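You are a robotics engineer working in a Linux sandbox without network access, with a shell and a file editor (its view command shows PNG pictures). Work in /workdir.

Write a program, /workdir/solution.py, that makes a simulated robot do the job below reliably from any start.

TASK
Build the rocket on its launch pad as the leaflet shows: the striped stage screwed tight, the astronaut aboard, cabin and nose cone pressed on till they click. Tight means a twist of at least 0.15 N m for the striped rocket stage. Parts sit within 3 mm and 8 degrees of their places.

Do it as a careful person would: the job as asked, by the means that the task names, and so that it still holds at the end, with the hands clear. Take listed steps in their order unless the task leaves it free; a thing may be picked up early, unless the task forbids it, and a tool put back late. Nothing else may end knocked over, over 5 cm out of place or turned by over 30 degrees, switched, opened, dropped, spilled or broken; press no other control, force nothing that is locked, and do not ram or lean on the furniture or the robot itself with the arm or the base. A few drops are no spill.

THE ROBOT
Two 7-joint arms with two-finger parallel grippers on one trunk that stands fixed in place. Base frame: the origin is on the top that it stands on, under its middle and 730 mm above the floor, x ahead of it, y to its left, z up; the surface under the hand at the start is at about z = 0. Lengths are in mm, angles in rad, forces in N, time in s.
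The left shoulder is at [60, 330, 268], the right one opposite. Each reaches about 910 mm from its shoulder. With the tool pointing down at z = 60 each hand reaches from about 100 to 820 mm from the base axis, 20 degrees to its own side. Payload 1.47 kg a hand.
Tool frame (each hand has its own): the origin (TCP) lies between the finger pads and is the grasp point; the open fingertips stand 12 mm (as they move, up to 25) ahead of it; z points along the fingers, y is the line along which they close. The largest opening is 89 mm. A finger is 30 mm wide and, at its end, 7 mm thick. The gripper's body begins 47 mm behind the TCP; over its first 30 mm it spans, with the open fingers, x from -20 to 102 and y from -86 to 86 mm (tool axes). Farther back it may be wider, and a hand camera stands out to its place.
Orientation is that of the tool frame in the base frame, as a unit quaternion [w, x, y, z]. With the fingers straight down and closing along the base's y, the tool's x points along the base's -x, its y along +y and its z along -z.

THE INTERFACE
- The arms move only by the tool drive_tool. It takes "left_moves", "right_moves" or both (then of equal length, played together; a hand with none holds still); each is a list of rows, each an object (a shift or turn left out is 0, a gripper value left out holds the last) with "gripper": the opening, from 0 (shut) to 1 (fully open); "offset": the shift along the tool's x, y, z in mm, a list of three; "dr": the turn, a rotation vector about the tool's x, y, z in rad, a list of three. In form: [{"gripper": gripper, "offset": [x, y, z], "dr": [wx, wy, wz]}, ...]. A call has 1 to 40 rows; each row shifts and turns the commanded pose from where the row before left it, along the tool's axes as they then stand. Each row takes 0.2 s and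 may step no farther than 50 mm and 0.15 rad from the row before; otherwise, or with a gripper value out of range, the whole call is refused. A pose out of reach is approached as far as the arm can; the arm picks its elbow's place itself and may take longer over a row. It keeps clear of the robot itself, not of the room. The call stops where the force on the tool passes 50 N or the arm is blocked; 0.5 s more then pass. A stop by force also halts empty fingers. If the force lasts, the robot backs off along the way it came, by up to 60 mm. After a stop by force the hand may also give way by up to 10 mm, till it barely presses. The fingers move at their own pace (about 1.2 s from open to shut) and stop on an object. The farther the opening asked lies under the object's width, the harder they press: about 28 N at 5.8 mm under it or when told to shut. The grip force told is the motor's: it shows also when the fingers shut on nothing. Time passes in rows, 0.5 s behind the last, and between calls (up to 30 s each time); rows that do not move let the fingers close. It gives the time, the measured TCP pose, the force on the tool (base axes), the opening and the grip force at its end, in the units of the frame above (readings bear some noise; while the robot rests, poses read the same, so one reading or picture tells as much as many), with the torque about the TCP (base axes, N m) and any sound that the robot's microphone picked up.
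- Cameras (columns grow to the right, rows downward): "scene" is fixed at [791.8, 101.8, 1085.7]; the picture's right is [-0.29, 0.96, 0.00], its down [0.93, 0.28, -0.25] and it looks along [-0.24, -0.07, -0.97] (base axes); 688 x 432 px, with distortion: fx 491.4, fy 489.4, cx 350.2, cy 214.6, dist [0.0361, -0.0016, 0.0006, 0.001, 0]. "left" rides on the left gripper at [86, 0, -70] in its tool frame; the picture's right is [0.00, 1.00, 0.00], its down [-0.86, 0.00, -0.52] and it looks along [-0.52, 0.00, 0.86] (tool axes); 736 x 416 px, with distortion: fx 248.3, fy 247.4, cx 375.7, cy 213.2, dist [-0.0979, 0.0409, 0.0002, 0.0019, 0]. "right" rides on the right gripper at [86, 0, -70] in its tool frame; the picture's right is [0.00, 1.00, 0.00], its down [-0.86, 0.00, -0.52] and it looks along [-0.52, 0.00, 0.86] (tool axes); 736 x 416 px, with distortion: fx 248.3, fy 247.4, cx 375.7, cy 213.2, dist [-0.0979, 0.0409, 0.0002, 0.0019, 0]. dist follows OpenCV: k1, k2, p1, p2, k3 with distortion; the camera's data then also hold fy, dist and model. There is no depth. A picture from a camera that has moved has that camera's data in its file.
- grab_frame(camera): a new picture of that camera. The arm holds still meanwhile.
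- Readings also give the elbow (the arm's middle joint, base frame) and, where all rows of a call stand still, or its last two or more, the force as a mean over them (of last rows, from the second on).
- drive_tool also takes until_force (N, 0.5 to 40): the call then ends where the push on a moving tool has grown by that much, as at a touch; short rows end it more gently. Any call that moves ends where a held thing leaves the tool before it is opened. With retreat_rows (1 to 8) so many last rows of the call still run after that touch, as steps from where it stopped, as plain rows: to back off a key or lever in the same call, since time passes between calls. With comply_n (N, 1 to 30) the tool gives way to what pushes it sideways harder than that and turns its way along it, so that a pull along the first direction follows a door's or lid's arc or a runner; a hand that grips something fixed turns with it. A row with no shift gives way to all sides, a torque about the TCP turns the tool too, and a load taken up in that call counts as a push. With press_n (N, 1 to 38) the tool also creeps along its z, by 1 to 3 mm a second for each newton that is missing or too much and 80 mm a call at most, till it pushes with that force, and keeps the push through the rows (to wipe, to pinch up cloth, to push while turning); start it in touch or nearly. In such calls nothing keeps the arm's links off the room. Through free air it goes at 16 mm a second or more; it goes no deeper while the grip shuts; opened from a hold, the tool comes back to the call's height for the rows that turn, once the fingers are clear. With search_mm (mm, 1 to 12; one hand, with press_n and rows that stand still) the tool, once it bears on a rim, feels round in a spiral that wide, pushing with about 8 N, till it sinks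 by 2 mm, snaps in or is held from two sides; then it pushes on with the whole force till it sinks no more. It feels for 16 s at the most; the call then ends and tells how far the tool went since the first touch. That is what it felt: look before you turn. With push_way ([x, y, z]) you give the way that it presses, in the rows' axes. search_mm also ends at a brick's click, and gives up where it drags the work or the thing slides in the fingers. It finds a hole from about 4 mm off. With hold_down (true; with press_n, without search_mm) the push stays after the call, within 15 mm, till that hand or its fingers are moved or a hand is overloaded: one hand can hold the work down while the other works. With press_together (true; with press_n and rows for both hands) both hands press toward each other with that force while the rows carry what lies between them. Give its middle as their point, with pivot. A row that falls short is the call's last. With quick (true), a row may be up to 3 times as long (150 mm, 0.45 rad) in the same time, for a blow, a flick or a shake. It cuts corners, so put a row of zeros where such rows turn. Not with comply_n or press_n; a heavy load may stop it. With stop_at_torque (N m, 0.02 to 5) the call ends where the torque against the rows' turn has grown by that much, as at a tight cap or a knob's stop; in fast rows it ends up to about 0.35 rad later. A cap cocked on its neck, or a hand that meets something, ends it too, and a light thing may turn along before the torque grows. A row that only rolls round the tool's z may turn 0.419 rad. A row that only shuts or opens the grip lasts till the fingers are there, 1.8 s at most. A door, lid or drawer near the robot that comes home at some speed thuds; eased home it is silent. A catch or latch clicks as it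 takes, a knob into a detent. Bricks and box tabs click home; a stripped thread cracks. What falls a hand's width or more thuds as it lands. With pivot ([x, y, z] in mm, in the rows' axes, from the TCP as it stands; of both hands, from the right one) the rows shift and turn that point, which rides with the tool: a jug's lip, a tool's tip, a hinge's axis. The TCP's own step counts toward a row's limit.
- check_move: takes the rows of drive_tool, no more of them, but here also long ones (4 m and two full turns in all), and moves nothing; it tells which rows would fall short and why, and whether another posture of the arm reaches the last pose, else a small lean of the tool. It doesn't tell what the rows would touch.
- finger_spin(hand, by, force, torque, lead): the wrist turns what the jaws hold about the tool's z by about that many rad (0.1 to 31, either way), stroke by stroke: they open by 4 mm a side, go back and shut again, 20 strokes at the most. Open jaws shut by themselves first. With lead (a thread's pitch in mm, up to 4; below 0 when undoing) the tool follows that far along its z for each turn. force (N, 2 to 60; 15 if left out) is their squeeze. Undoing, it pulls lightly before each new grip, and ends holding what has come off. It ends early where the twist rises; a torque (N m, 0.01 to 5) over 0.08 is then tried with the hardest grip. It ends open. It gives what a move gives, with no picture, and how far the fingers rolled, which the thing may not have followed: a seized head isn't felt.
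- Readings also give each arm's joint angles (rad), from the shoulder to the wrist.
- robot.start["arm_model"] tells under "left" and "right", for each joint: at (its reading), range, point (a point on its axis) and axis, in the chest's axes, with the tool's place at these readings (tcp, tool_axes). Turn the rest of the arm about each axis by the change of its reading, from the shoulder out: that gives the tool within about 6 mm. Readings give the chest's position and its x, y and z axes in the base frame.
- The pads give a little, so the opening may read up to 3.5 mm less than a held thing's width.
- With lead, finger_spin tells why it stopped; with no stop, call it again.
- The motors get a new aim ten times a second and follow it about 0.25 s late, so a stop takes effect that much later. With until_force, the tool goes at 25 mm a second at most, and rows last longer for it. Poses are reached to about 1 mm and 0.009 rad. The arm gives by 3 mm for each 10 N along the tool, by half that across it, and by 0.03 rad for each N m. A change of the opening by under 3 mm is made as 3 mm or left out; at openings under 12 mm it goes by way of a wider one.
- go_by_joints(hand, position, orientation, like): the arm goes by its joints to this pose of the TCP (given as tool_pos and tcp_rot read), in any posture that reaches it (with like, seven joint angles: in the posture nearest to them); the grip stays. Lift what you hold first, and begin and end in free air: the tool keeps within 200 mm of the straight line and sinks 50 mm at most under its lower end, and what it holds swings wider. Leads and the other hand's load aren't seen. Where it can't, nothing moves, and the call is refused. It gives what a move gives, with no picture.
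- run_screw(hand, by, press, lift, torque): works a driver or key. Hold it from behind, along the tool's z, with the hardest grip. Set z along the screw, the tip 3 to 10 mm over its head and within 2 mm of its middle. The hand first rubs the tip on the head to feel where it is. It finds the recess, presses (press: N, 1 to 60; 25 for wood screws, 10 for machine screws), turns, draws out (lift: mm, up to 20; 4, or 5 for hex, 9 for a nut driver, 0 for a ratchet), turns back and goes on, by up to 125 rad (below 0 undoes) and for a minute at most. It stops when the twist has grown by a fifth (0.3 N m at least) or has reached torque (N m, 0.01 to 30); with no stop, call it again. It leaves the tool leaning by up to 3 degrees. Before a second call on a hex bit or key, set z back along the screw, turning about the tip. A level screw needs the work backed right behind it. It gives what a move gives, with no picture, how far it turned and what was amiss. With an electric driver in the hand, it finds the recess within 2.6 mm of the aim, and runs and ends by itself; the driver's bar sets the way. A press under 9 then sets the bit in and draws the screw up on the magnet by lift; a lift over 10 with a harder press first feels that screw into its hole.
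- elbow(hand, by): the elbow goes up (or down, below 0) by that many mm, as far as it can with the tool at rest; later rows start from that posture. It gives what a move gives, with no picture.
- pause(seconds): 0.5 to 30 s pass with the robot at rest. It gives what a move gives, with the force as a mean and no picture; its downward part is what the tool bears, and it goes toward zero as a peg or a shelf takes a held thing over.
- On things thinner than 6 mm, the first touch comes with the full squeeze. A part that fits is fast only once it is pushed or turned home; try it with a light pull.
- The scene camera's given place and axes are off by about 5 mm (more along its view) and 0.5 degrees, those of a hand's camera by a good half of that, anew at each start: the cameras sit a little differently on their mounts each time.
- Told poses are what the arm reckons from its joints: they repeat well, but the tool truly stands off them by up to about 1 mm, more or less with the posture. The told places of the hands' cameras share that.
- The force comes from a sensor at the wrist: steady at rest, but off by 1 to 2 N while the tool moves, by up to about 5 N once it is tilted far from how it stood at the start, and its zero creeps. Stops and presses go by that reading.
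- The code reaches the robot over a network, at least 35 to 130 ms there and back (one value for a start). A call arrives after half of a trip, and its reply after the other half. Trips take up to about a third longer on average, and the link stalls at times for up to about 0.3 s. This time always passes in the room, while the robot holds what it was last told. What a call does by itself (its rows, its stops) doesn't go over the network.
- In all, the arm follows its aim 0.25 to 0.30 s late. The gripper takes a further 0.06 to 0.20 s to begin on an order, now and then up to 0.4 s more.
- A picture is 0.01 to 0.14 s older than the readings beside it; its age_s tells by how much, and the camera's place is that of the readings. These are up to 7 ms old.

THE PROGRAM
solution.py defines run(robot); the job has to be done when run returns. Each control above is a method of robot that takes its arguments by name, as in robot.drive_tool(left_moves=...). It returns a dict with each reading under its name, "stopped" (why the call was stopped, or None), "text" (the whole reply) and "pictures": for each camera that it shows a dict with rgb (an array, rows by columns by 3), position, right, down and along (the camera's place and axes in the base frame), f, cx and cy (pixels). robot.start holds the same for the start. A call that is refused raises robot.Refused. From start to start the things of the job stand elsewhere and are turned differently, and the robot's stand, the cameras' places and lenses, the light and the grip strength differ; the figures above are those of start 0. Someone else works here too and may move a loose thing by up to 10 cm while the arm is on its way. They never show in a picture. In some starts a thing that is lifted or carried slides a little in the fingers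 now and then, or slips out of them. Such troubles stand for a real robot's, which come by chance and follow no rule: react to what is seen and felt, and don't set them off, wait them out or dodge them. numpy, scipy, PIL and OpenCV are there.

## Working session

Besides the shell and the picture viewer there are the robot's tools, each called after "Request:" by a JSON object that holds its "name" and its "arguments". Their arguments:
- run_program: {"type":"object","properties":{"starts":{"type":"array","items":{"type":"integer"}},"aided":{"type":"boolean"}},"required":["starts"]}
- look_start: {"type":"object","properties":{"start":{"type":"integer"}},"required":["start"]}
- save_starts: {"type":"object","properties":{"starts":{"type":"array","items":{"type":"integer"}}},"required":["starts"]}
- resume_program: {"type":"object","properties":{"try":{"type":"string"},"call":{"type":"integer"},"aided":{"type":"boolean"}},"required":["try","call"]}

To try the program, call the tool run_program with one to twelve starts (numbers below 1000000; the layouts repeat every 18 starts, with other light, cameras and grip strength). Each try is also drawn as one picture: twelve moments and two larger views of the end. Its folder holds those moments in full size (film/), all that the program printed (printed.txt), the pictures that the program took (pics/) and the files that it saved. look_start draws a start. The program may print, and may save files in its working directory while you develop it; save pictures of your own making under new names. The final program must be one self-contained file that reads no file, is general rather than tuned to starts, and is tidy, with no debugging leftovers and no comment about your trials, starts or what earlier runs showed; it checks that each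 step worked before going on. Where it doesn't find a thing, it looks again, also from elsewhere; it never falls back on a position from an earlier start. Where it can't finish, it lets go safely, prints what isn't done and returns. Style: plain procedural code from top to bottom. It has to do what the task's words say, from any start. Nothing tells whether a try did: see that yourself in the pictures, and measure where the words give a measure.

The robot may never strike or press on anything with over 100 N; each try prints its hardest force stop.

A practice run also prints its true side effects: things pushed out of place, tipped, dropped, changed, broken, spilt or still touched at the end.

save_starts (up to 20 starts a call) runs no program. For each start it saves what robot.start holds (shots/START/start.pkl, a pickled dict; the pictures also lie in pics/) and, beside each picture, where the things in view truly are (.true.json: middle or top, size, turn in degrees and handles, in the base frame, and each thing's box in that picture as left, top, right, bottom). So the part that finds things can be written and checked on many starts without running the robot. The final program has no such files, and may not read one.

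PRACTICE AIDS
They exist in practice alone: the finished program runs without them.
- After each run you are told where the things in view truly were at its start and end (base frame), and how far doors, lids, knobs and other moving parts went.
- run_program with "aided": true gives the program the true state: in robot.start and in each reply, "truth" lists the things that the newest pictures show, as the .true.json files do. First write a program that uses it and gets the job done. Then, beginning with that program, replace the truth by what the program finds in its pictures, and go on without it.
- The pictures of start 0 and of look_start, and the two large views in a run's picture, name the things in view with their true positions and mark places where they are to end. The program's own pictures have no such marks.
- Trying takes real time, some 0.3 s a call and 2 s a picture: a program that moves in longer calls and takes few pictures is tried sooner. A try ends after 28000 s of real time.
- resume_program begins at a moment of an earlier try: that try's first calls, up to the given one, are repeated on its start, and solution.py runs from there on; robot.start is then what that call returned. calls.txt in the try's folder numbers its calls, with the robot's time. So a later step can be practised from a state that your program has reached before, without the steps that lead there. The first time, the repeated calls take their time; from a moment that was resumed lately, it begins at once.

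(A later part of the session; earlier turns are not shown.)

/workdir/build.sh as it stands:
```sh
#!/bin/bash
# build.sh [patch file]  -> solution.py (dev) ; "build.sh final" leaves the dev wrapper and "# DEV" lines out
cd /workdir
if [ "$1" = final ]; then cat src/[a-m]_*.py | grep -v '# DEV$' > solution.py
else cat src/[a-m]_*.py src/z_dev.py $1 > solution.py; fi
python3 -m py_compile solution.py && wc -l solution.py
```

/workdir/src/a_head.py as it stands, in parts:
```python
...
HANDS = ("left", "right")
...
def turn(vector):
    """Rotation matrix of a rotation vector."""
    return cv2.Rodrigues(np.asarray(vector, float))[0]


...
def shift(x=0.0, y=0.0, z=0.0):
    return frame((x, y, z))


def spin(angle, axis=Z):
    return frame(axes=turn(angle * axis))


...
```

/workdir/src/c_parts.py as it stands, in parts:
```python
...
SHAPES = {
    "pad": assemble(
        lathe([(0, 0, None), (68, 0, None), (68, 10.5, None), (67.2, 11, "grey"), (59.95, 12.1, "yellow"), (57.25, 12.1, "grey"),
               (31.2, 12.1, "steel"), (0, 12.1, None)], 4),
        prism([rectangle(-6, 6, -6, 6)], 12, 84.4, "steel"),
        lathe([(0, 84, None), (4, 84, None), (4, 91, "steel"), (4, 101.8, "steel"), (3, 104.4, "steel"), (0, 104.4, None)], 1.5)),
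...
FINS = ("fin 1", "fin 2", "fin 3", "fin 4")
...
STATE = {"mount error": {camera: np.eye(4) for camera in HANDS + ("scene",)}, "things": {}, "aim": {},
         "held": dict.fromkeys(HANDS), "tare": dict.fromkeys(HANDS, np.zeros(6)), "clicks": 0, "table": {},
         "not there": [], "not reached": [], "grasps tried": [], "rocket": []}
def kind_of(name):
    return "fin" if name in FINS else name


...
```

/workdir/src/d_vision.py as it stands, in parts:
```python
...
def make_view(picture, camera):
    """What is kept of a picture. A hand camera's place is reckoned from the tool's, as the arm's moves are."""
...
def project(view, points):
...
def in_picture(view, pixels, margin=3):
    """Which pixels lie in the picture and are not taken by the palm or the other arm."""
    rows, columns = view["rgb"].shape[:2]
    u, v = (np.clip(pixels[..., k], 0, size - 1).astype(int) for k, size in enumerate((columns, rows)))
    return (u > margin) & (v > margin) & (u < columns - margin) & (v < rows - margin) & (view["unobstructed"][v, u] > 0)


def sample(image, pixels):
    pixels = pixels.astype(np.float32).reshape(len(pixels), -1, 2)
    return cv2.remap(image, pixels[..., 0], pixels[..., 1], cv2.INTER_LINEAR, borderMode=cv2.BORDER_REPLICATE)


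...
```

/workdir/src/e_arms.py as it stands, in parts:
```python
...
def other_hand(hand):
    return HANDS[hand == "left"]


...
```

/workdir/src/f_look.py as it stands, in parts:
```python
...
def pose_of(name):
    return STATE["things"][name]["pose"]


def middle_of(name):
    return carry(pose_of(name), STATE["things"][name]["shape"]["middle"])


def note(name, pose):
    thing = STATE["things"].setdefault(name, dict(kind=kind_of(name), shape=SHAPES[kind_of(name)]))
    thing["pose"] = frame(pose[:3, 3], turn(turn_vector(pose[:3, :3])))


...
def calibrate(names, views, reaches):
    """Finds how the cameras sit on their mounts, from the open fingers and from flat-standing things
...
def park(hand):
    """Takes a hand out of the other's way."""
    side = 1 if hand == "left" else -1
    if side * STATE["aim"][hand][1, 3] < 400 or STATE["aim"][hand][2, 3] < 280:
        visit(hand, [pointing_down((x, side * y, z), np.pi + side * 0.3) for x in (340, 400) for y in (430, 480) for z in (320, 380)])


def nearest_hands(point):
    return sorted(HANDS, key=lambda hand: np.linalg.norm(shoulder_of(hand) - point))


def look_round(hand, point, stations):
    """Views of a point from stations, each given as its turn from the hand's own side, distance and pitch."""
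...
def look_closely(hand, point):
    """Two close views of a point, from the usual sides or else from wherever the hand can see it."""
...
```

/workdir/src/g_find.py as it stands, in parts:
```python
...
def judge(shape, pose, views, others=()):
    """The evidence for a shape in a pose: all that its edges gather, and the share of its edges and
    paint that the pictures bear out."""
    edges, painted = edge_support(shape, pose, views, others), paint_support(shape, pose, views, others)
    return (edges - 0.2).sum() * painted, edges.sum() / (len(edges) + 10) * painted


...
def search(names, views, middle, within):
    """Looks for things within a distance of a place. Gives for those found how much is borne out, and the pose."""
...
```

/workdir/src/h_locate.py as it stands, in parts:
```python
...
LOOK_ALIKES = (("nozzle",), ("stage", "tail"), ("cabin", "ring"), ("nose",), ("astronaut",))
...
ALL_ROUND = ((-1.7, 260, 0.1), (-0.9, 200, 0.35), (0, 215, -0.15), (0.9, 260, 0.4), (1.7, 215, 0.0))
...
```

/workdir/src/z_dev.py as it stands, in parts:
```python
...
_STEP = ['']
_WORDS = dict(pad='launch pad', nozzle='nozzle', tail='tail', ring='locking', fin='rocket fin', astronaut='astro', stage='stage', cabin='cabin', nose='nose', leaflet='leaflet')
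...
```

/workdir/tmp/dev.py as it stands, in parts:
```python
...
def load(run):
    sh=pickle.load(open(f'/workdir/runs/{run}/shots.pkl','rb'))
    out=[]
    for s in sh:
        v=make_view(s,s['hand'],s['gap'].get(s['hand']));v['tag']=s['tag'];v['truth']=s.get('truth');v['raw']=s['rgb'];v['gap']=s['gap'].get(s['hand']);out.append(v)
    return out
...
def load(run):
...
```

Request:
{"name": "save_starts", "arguments": {"starts": [240,241,242,243,244,245,246,247,248,249,250,251,252,253,254,255,256,257,258,259]}}

```text
shots/240: start.pkl, pics/000_scene.true.json, pics/000_right.true.json, pics/000_left.true.json
shots/241: start.pkl, pics/000_scene.true.json, pics/000_right.true.json, pics/000_left.true.json
shots/242: start.pkl, pics/000_scene.true.json, pics/000_right.true.json, pics/000_left.true.json
shots/243: start.pkl, pics/000_scene.true.json, pics/000_right.true.json, pics/000_left.true.json
shots/244: start.pkl, pics/000_scene.true.json, pics/000_right.true.json, pics/000_left.true.json
shots/245: start.pkl, pics/000_scene.true.json, pics/000_right.true.json, pics/000_left.true.json
shots/246: start.pkl, pics/000_scene.true.json, pics/000_right.true.json, pics/000_left.true.json
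shots/247: start.pkl, pics/000_scene.true.json, pics/000_right.true.json, pics/000_left.true.json
shots/248: start.pkl, pics/000_scene.true.json, pics/000_right.true.json, pics/000_left.true.json
shots/249: start.pkl, pics/000_scene.true.json, pics/000_right.true.json, pics/000_left.true.json
shots/250: start.pkl, pics/000_scene.true.json, pics/000_right.true.json, pics/000_left.true.json
shots/251: start.pkl, pics/000_scene.true.json, pics/000_right.true.json, pics/000_left.true.json
shots/252: start.pkl, pics/000_scene.true.json, pics/000_right.true.json, pics/000_left.true.json
shots/253: start.pkl, pics/000_scene.true.json, pics/000_right.true.json, pics/000_left.true.json
shots/254: start.pkl, pics/000_scene.true.json, pics/000_right.true.json, pics/000_left.true.json
shots/255: start.pkl, pics/000_scene.true.json, pics/000_right.true.json, pics/000_left.true.json
shots/256: start.pkl, pics/000_scene.true.json, pics/000_right.true.json, pics/000_left.true.json
shots/257: start.pkl, pics/000_scene.true.json, pics/000_right.true.json, pics/000_left.true.json
shots/258: start.pkl, pics/000_scene.true.json, pics/000_right.true.json, pics/000_left.true.json
shots/259: start.pkl, pics/000_scene.true.json, pics/000_right.true.json, pics/000_left.true.json
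```

Request:
{"name": "save_starts", "arguments": {"starts": [260,261,262,263,264,265,266,267,268,269,270,271,272,273,274,275,276,277,278,103]}}

```text
shots/260: start.pkl, pics/000_scene.true.json, pics/000_right.true.json, pics/000_left.true.json
shots/261: start.pkl, pics/000_scene.true.json, pics/000_right.true.json, pics/000_left.true.json
shots/262: start.pkl, pics/000_scene.true.json, pics/000_right.true.json, pics/000_left.true.json
shots/263: start.pkl, pics/000_scene.true.json, pics/000_right.true.json, pics/000_left.true.json
shots/264: start.pkl, pics/000_scene.true.json, pics/000_right.true.json, pics/000_left.true.json
shots/265: start.pkl, pics/000_scene.true.json, pics/000_right.true.json, pics/000_left.true.json
shots/266: start.pkl, pics/000_scene.true.json, pics/000_right.true.json, pics/000_left.true.json
shots/267: start.pkl, pics/000_scene.true.json, pics/000_right.true.json, pics/000_left.true.json
shots/268: start.pkl, pics/000_scene.true.json, pics/000_right.true.json, pics/000_left.true.json
shots/269: start.pkl, pics/000_scene.true.json, pics/000_right.true.json, pics/000_left.true.json
shots/270: start.pkl, pics/000_scene.true.json, pics/000_right.true.json, pics/000_left.true.json
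shots/271: start.pkl, pics/000_scene.true.json, pics/000_right.true.json, pics/000_left.true.json
shots/272: start.pkl, pics/000_scene.true.json, pics/000_right.true.json, pics/000_left.true.json
shots/273: start.pkl, pics/000_scene.true.json, pics/000_right.true.json, pics/000_left.true.json
shots/274: start.pkl, pics/000_scene.true.json, pics/000_right.true.json, pics/000_left.true.json
shots/275: start.pkl, pics/000_scene.true.json, pics/000_right.true.json, pics/000_left.true.json
shots/276: start.pkl, pics/000_scene.true.json, pics/000_right.true.json, pics/000_left.true.json
shots/277: start.pkl, pics/000_scene.true.json, pics/000_right.true.json, pics/000_left.true.json
shots/278: start.pkl, pics/000_scene.true.json, pics/000_right.true.json, pics/000_left.true.json
shots/103: start.pkl, pics/000_scene.true.json, pics/000_right.true.json, pics/000_left.true.json
```

```bash
cd /workdir; df -h . | tail -1; du -sh runs; python3 - <<'EOF'
import cv2,glob,numpy as np
S=[103]+list(range(200,279))
ims=[cv2.putText(cv2.resize(cv2.imread(f'/workdir/shots/{s}/pics/000_scene.png'),(196,123),interpolation=cv2.INTER_AREA),str(s),(3,14),0,.5,(0,255,255),2) for s in S]
cv2.imwrite('/workdir/tmp/a.png',np.vstack([np.hstack(ims[i:i+8]) for i in range(0,80,8)]))
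EOF
```

```text
/dev/vda        252G  8.2G   73G  11% /
6.3G	runs
```

View /workdir/tmp/a.png

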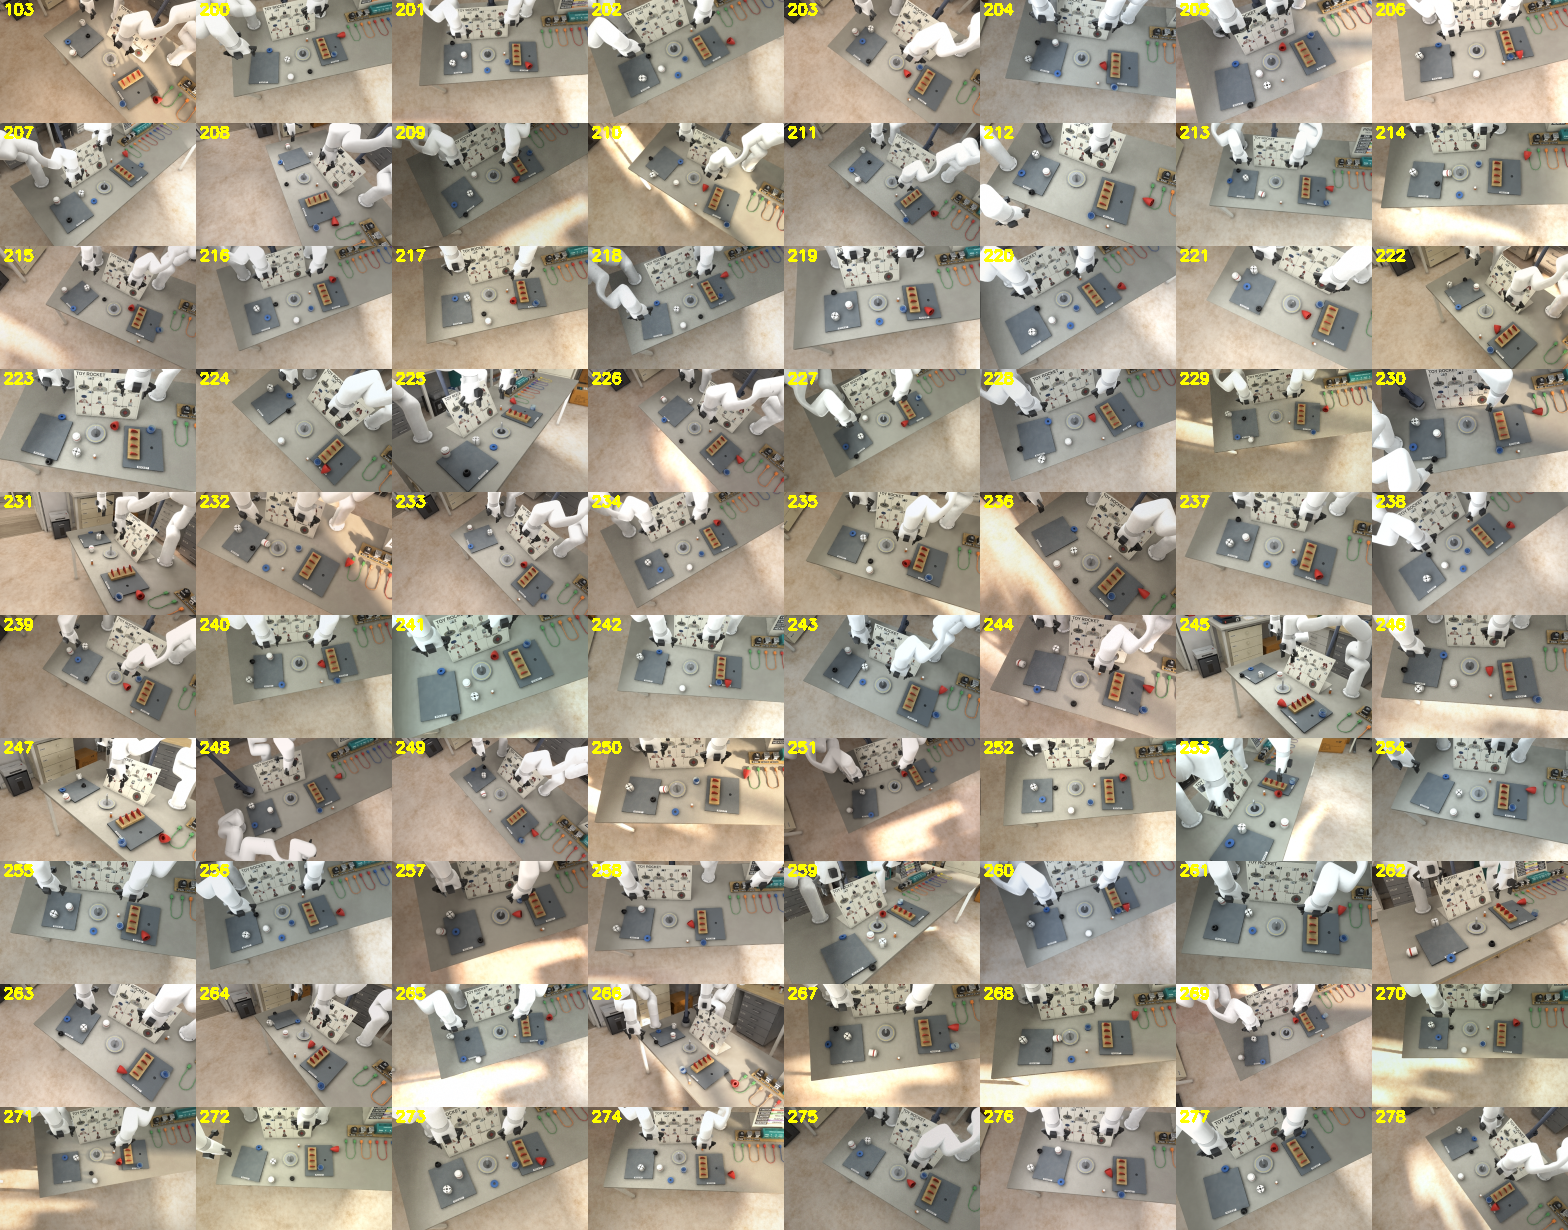

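```bash
cd /workdir && cat > tmp/t70.py <<'EOF'
exec(open('/workdir/tmp/dev.py').read())
import json
out=[]
for s in [103]+list(range(200,279)):
    st=pickle.load(open(f'/workdir/shots/{s}/start.pkl','rb'))
    STATE.update(now=st,arms=st['arm_model'],chest=np.array(st['chest position'],float))
    T=json.load(open(f'/workdir/shots/{s}/pics/000_scene.true.json'))
    T=T if isinstance(T,list) else T.get('things',T)
    grid=np.array(list(itertools.product(range(300,660,8),range(-520,520,8),[0.])))
    keep=np.ones(len(grid),bool)
    for t in T:
        if 'centre' not in t: continue
        d=turn(-np.radians(t.get('yaw',0))*Z)@(grid-t['centre']).T
        sz=np.array(t['size']);m=25 if sz[0]>100 else 45
        keep&=~((np.abs(d[0])<sz[0]/2+m)&(np.abs(d[1])<sz[1]/2+m))
    v=make_view(st['pictures']['scene'],'scene');px=project(v,grid[keep]);ok=in_picture(v,px)&(sample(v['free'],px)[:,0]==1)
    c=np.log(sample(v['rgb'],px)[ok,0]+4);w=c[:,0]-c[:,2];l=c.max(1)
    out.append((np.percentile(w,90)-np.percentile(w,10),np.percentile(l,92)-np.percentile(l,8),s,np.median(w),np.median(l)))
out.sort(reverse=True)
for o in out[:22]: print(o[2],o[2]%18,np.round([o[0],o[1],o[3],o[4]],3))
print('median',np.median([o[0] for o in out]),np.median([o[1] for o in out]))
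print([(o[2],round(o[1],2)) for o in sorted(out,key=lambda o:-o[1])[:12]])
print([(o[2],round(float(np.exp(o[4])))) for o in sorted(out,key=lambda o:o[4])[:6]])
EOF
python3 tmp/t70.py
```

```text
Traceback (most recent call last):
  File "/workdir/tmp/t70.py", line 14, in <module>
    sz=np.array(t['size']);m=25 if sz[0]>100 else 45
                ~^^^^^^^^
KeyError: 'size'
```

```bash
cd /workdir && sed -i "s/if 'centre' not in t: continue/if 'centre' not in t or 'size' not in t: continue/" tmp/t70.py && python3 tmp/t70.py
```

```text
205 7 [0.29 0.56 0.04 5.01]
258 6 [0.18 0.45 0.1  5.09]
230 14 [0.16 0.34 0.06 5.12]
266 14 [0.14 0.34 0.18 5.28]
212 14 [0.13 0.3  0.06 5.26]
274 4 [0.12 0.2  0.17 5.28]
210 12 [0.12 0.61 0.18 5.15]
271 1 [0.1  0.49 0.17 5.22]
229 13 [0.1  0.28 0.17 5.08]
103 13 [0.1  0.28 0.26 5.31]
244 10 [0.08 0.41 0.17 5.25]
250 16 [0.07 0.49 0.24 5.17]
268 16 [0.06 0.46 0.16 4.97]
267 15 [0.06 0.47 0.17 5.07]
236 2 [0.05 0.37 0.18 4.91]
278 8 [0.05 0.41 0.09 5.12]
231 15 [0.05 0.38 0.15 5.27]
222 6 [0.05 0.37 0.17 5.17]
233 17 [0.05 0.52 0.11 5.23]
270 0 [0.05 0.4  0.13 4.95]
272 2 [0.05 0.44 0.15 5.19]
269 17 [0.04 0.34 0.1  5.13]
median 0.034352295 0.3248341
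[(210, np.float32(0.61)), (205, np.float32(0.56)), (233, np.float32(0.52)), (251, np.float32(0.5)), (271, np.float32(0.49)), (250, np.float32(0.49)), (264, np.float32(0.48)), (225, np.float32(0.47)), (267, np.float32(0.47)), (268, np.float32(0.46)), (204, np.float32(0.46)), (261, np.float32(0.46))]
[(209, 119), (236, 136), (257, 138), (270, 141), (251, 141), (277, 141)]
```

```bash
cd /workdir && cat > tmp/collect.py <<'EOF'
# dev: collects survey and close pictures, helped by the truth where the survey fails
STOP_AT = 0
_TRUE = {}
_watch0 = _watch
def _watch(truth, camera):
    for t in truth:
        if 'centre' in t: _TRUE[t['name']] = t
_find0 = find
def find(names, views, middle, within, least=0.1):
    got = _find0(names, views, middle, within, least)
    for n in names:
        if n in ('pad', 'fin board', 'hull board') and n not in got:
            t = _TRUE[{'pad': 'launch pad'}.get(n, n)]; print('TRUTH USED', n)
            note(n, shift(*t['centre'][:2], 0) @ spin(np.radians(t['yaw'] - 90 * (n != 'pad')))); got.append(n)
    return got
def study_pad():
    middle, views = middle_of("pad"), []
    for hand in HANDS:
        park(other_hand(hand)); views += look_round(hand, middle - 12 * Z, ALL_ROUND)
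    _find0(["pad"], views, middle, 140); print('   pad shares', np.round([judge(SHAPES["pad"], pose_of("pad"), [v])[1] for v in views], 2))
    calibrate(["pad"], views, (5, 3, 2, 2, 1.5, 1.5))
    for name in ('nozzle', 'tail', 'ring', 'stage', 'cabin', 'astronaut', 'nose', 'fin 2'):
        T = [t for n, t in _TRUE.items() if _WORDS[kind_of(name)] in n]
        if not T: continue
        c = middle_of(name) if name in FINS else np.array(T[0]['centre'], float); _STEP[0] = name
        hand = nearest_hands(c)[0]; park(other_hand(hand)); close_views(hand, c, name)
def close_views(hand, c, name):
    views = look_closely(hand, c)
    if views: search(next((g for g in LOOK_ALIKES if name in g), (name,)), views, c, 130)
EOF
bash build.sh tmp/collect.py; grep -n "dyaw" runs/032_start46/log.txt | head -5 | cut -c1-150
```

```text
2219 solution.py
3:   search hull board 7 680 0.39 at [ 467.8 -340.8    6.2] tilt 0 | truth off [-0.2  0.2  0.2] tilt 0 dyaw -0.1
4:   search pad 7 680 0.32 at [468.8 -76.2  53.4] tilt 0 | truth off [-1.2  0.8  1.4] tilt 0 dyaw 0.8
5:   search nozzle 9 680 0.60 at [648.7 -71.7  13.2] tilt 1 | truth off [-0.3 -0.7  1.2] tilt 0 dyaw 0.0
6:   search stage 9 680 0.64 at [ 473.6 -523.6   24.9] tilt 90 | truth off [-1.4  0.4  0.9] tilt 90 dyaw 0.0
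7:   search tail 9 680 0.53 at [ 291.4 -313.2   22.9] tilt 1 | truth off [-0.6  0.8  0.9] tilt 0 dyaw -0.1
```

Request:
{"name": "run_program", "arguments": {"starts": [103,266,274,210,271,229,244,250,232,247,205,209], "aided": true}}

```text
start 103: the program did not end by itself; ended at 97 s after 39 calls; force stops 0; side effects: none; picture: runs/038_start103/film.png
truly, at the start (base frame, mm): launch pad middle [446.0, -51.0, 52.0], turned 165.0 degrees; rocket nozzle middle [426.0, -355.0, 24.0], turned -13.0 degrees; slotted tail section middle [366.0, -494.0, 29.0], turned 103.0 degrees; locking ring middle [599.0, -431.0, 17.0], turned 157.0 degrees; rocket fin middle [537.0, 172.0, 43.0], turned 78.0 degrees; rocket fin middle [488.0, 182.0, 43.0], turned 78.0 degrees; rocket fin middle [440.0, 193.0, 43.0], turned 78.0 degrees; rocket fin middle [391.0, 204.0, 43.0], turned 78.0 degrees; astronaut figure middle [526.0, 67.0, 23.0], turned 96.0 degrees; striped rocket stage middle [642.0, -307.0, 34.0], turned -52.0 degrees; rocket cabin middle [652.0, 269.0, 27.0], turned -164.0 degrees; nose cone middle [433.0, 437.0, 20.0], turned 93.0 degrees; hull board middle [477.0, -355.0, 6.0], turned 90.0 degrees; fin board middle [487.0, 245.0, 17.0], turned 78.0 degrees; toy rocket leaflet middle [182.0, -45.0, 133.0], turned 93.0 degrees
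truly, at the end (base frame, mm): launch pad middle [446.0, -51.0, 52.0], turned 165.0 degrees; rocket nozzle middle [426.0, -355.0, 24.0], turned -13.0 degrees; slotted tail section middle [366.0, -494.0, 29.0], turned 103.0 degrees; locking ring middle [599.0, -431.0, 17.0], turned 157.0 degrees; rocket fin middle [537.0, 172.0, 43.0], turned 78.0 degrees; rocket fin middle [488.0, 182.0, 43.0], turned 78.0 degrees; rocket fin middle [440.0, 193.0, 43.0], turned 78.0 degrees; rocket fin middle [391.0, 204.0, 43.0], turned 78.0 degrees; astronaut figure middle [526.0, 67.0, 23.0], turned 96.0 degrees; striped rocket stage middle [642.0, -307.0, 34.0], turned -52.0 degrees; rocket cabin middle [652.0, 269.0, 27.0], turned -164.0 degrees; nose cone middle [433.0, 437.0, 20.0], turned 93.0 degrees; fin board middle [487.0, 245.0, 17.0], turned 78.0 degrees; hull board middle [477.0, -355.0, 6.0], turned 90.0 degrees

start 266: the simulator could not run this start; take another

start 274: the program ran to its end; ended at 219 s after 79 calls; force stops 0; side effects: none; picture: runs/038_start274/film.png
truly, at the start (base frame, mm): launch pad middle [421.0, -41.0, 52.0], turned 7.0 degrees; rocket nozzle middle [388.0, -250.0, 20.0], turned -145.0 degrees; slotted tail section middle [541.0, -355.0, 34.0], turned -113.0 degrees; locking ring middle [634.0, -102.0, 5.0], turned -31.0 degrees; rocket fin middle [587.0, 174.0, 43.0], turned 93.0 degrees; rocket fin middle [537.0, 171.0, 43.0], turned 93.0 degrees; rocket fin middle [487.0, 168.0, 43.0], turned 93.0 degrees; rocket fin middle [437.0, 166.0, 43.0], turned 93.0 degrees; astronaut figure middle [335.0, 164.0, 23.0], turned 118.0 degrees; striped rocket stage middle [535.0, -197.0, 29.0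], turned 26.0 degrees; rocket cabin middle [541.0, 5.0, 20.0], turned 74.0 degrees; nose cone middle [580.0, 418.0, 20.0], turned 20.0 degrees; fin board middle [519.0, 231.0, 17.0], turned 93.0 degrees; toy rocket leaflet middle [183.0, -36.0, 133.0], turned 93.0 degrees; hull board middle [491.0, -379.0, 6.0], turned 92.0 degrees; green lead plug middle [281.0, 452.0, 7.0], turned 90.0 degrees
truly, at the end (base frame, mm): launch pad middle [421.0, -41.0, 52.0], turned 7.0 degrees; rocket nozzle middle [388.0, -250.0, 20.0], turned -145.0 degrees; slotted tail section middle [541.0, -355.0, 34.0], turned -113.0 degrees; locking ring middle [634.0, -102.0, 5.0], turned -31.0 degrees; rocket fin middle [587.0, 174.0, 43.0], turned 93.0 degrees; rocket fin middle [537.0, 171.0, 43.0], turned 93.0 degrees; rocket fin middle [487.0, 168.0, 43.0], turned 93.0 degrees; rocket fin middle [437.0, 166.0, 43.0], turned 93.0 degrees; astronaut figure middle [335.0, 164.0, 23.0], turned 118.0 degrees; striped rocket stage middle [535.0, -197.0, 29.0], turned 26.0 degrees; rocket cabin middle [541.0, 5.0, 20.0], turned 74.0 degrees; nose cone middle [580.0, 418.0, 20.0], turned 20.0 degrees; fin board middle [519.0, 231.0, 17.0], turned 93.0 degrees; hull board middle [491.0, -379.0, 6.0], turned 92.0 degrees; toy rocket leaflet middle [183.0, -36.0, 133.0], turned 93.0 degrees; green test lead middle [381.0, 490.0, 3.0]
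dev stop
Not done: make_room pad, put_on nozzle, put_on tail, put_on fin 1, put_on fin 2, put_on fin 3, put_on fin 4, put_on ring, put_on stage, screw_tight stage, put_on cabin, press_home cabin, put_on astronaut, put_on nose, press_home nose
real 1074 cpu 127 pictures 35 sim 218.6

start 210: the program ran to its end; ended at 162 s after 79 calls; force stops 0; side effects: none; picture: runs/038_start210/film.png
truly, at the start (base frame, mm): launch pad middle [450.0, -32.0, 52.0], turned 125.0 degrees; rocket nozzle middle [512.0, -485.0, 20.0], turned 153.0 degrees; slotted tail section middle [639.0, -353.0, 27.0], turned 143.0 degrees; locking ring middle [384.0, -224.0, 17.0], turned 138.0 degrees; rocket fin middle [586.0, 252.0, 43.0], turned 100.0 degrees; rocket fin middle [537.0, 244.0, 43.0], turned 100.0 degrees; rocket fin middle [488.0, 236.0, 43.0], turned 100.0 degrees; rocket fin middle [438.0, 227.0, 43.0], turned 100.0 degrees; astronaut figure middle [655.0, 121.0, 23.0], turned -166.0 degrees; striped rocket stage middle [588.0, -131.0, 29.0], turned -175.0 degrees; rocket cabin middle [656.0, 425.0, 26.0], turned -60.0 degrees; nose cone middle [485.0, 108.0, 20.0], turned -35.0 degrees; fin board middle [512.0, 302.0, 17.0], turned 100.0 degrees; toy rocket leaflet middle [198.0, -2.0, 133.0], turned 93.0 degrees; hull board middle [471.0, -350.0, 6.0], turned 85.0 degrees
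truly, at the end (base frame, mm): launch pad middle [450.0, -32.0, 52.0], turned 125.0 degrees; rocket nozzle middle [512.0, -485.0, 20.0], turned 153.0 degrees; slotted tail section middle [639.0, -353.0, 27.0], turned 143.0 degrees; locking ring middle [384.0, -224.0, 17.0], turned 138.0 degrees; rocket fin middle [586.0, 252.0, 43.0], turned 100.0 degrees; rocket fin middle [537.0, 244.0, 43.0], turned 100.0 degrees; rocket fin middle [488.0, 236.0, 43.0], turned 100.0 degrees; rocket fin middle [438.0, 227.0, 43.0], turned 100.0 degrees; astronaut figure middle [655.0, 121.0, 23.0], turned -166.0 degrees; striped rocket stage middle [588.0, -131.0, 29.0], turned -175.0 degrees; rocket cabin middle [656.0, 425.0, 26.0], turned -60.0 degrees; nose cone middle [485.0, 108.0, 20.0], turned -35.0 degrees; fin board middle [512.0, 302.0, 17.0], turned 100.0 degrees; green test lead middle [381.0, 540.0, 3.0]; green lead plug middle [281.0, 502.0, 7.0], turned 90.0 degrees; toy rocket leaflet middle [198.0, -2.0, 133.0], turned 93.0 degrees
TRUTH USED fin board
dev stop
Not done: make_room pad, put_on nozzle, put_on tail, put_on fin 1, put_on fin 2, put_on fin 3, put_on fin 4, put_on ring, put_on stage, screw_tight stage, put_on cabin, press_home cabin, put_on astronaut, put_on nose, press_home nose
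real 1090 cpu 140 pictures 35 sim 161.5

start 271: the simulator could not run this start; take another

start 229: the simulator could not run this start; take another

start 244: the simulator could not run this start; take another

start 250: the simulator could not run this start; take another

start 232: the simulator could not run this start; take another

start 247: the program ran to its end; ended at 243 s after 79 calls; force stops 0; side effects: none; picture: runs/038_start247/film.png
truly, at the start (base frame, mm): launch pad middle [446.0, -51.0, 52.0], turned 165.0 degrees; rocket nozzle middle [426.0, -355.0, 24.0], turned -13.0 degrees; slotted tail section middle [366.0, -494.0, 29.0], turned 103.0 degrees; locking ring middle [599.0, -431.0, 17.0], turned 157.0 degrees; rocket fin middle [537.0, 172.0, 43.0], turned 78.0 degrees; rocket fin middle [488.0, 182.0, 43.0], turned 78.0 degrees; rocket fin middle [440.0, 193.0, 43.0], turned 78.0 degrees; rocket fin middle [391.0, 204.0, 43.0], turned 78.0 degrees; astronaut figure middle [526.0, 67.0, 23.0], turned 96.0 degrees; striped rocket stage middle [642.0, -307.0, 34.0], turned -52.0 degrees; rocket cabin middle [652.0, 269.0, 27.0], turned -164.0 degrees; nose cone middle [433.0, 437.0, 20.0], turned 93.0 degrees; fin board middle [487.0, 245.0, 17.0], turned 78.0 degrees; toy rocket leaflet middle [182.0, -45.0, 133.0], turned 93.0 degrees; hull board middle [477.0, -355.0, 6.0], turned 90.0 degrees
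truly, at the end (base frame, mm): launch pad middle [446.0, -51.0, 52.0], turned 165.0 degrees; rocket nozzle middle [426.0, -355.0, 24.0], turned -13.0 degrees; slotted tail section middle [366.0, -494.0, 29.0], turned 103.0 degrees; locking ring middle [599.0, -431.0, 17.0], turned 157.0 degrees; rocket fin middle [537.0, 172.0, 43.0], turned 78.0 degrees; rocket fin middle [488.0, 182.0, 43.0], turned 78.0 degrees; rocket fin middle [440.0, 193.0, 43.0], turned 78.0 degrees; rocket fin middle [391.0, 204.0, 43.0], turned 78.0 degrees; astronaut figure middle [526.0, 67.0, 23.0], turned 96.0 degrees; striped rocket stage middle [642.0, -307.0, 34.0], turned -52.0 degrees; rocket cabin middle [652.0, 269.0, 27.0], turned -164.0 degrees; nose cone middle [433.0, 437.0, 20.0], turned 93.0 degrees; fin board middle [487.0, 245.0, 17.0], turned 78.0 degrees; toy rocket leaflet middle [182.0, -45.0, 133.0], turned 93.0 degrees; green test lead middle [380.0, 490.0, 3.0]; hull board middle [477.0, -355.0, 6.0], turned 90.0 degrees
dev stop
Not done: make_room pad, put_on nozzle, put_on tail, put_on fin 1, put_on fin 2, put_on fin 3, put_on fin 4, put_on ring, put_on stage, screw_tight stage, put_on cabin, press_home cabin, put_on astronaut, put_on nose, press_home nose
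real 1069 cpu 124 pictures 35 sim 242.7

start 205: the simulator could not run this start; take another

start 209: the program ran to its end; ended at 238 s after 81 calls; force stops 0; side effects: none; picture: runs/038_start209/film.png
truly, at the start (base frame, mm): launch pad middle [462.0, -52.0, 52.0], turned 132.0 degrees; rocket nozzle middle [647.0, -424.0, 19.0], turned -77.0 degrees; slotted tail section middle [508.0, -307.0, 34.0], turned 173.0 degrees; locking ring middle [523.0, -466.0, 17.0], turned -25.0 degrees; rocket fin middle [560.0, 187.0, 43.0], turned 88.0 degrees; rocket fin middle [510.0, 189.0, 43.0], turned 88.0 degrees; rocket fin middle [460.0, 190.0, 43.0], turned 88.0 degrees; rocket fin middle [410.0, 191.0, 43.0], turned 88.0 degrees; astronaut figure middle [194.0, 226.0, 23.0], turned -58.0 degrees; striped rocket stage middle [375.0, -197.0, 29.0], turned 129.0 degrees; rocket cabin middle [440.0, 344.0, 32.0], turned -52.0 degrees; nose cone middle [593.0, 107.0, 25.0], turned 22.0 degrees; hull board middle [488.0, -381.0, 6.0], turned 97.0 degrees; fin board middle [497.0, 250.0, 17.0], turned 88.0 degrees; toy rocket leaflet middle [192.0, -35.0, 133.0], turned 93.0 degrees
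truly, at the end (base frame, mm): launch pad middle [462.0, -52.0, 52.0], turned 132.0 degrees; rocket nozzle middle [647.0, -424.0, 19.0], turned -77.0 degrees; slotted tail section middle [508.0, -307.0, 34.0], turned 173.0 degrees; locking ring middle [523.0, -466.0, 17.0], turned -25.0 degrees; rocket fin middle [560.0, 187.0, 43.0], turned 88.0 degrees; rocket fin middle [510.0, 189.0, 43.0], turned 88.0 degrees; rocket fin middle [460.0, 190.0, 43.0], turned 88.0 degrees; rocket fin middle [410.0, 191.0, 43.0], turned 88.0 degrees; astronaut figure middle [194.0, 226.0, 23.0], turned -58.0 degrees; striped rocket stage middle [375.0, -197.0, 29.0], turned 129.0 degrees; rocket cabin middle [440.0, 344.0, 32.0], turned -52.0 degrees; nose cone middle [593.0, 107.0, 25.0], turned 22.0 degrees; fin board middle [497.0, 250.0, 17.0], turned 88.0 degrees; toy rocket leaflet middle [192.0, -35.0, 133.0], turned 93.0 degrees; green test lead middle [381.0, 490.0, 3.0]; hull board middle [488.0, -381.0, 6.0], turned 97.0 degrees
dev stop
Not done: make_room pad, put_on nozzle, put_on tail, put_on fin 1, put_on fin 2, put_on fin 3, put_on fin 4, put_on ring, put_on stage, screw_tight stage, put_on cabin, press_home cabin, put_on astronaut, put_on nose, press_home nose
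real 1098 cpu 129 pictures 35 sim 238.1
```

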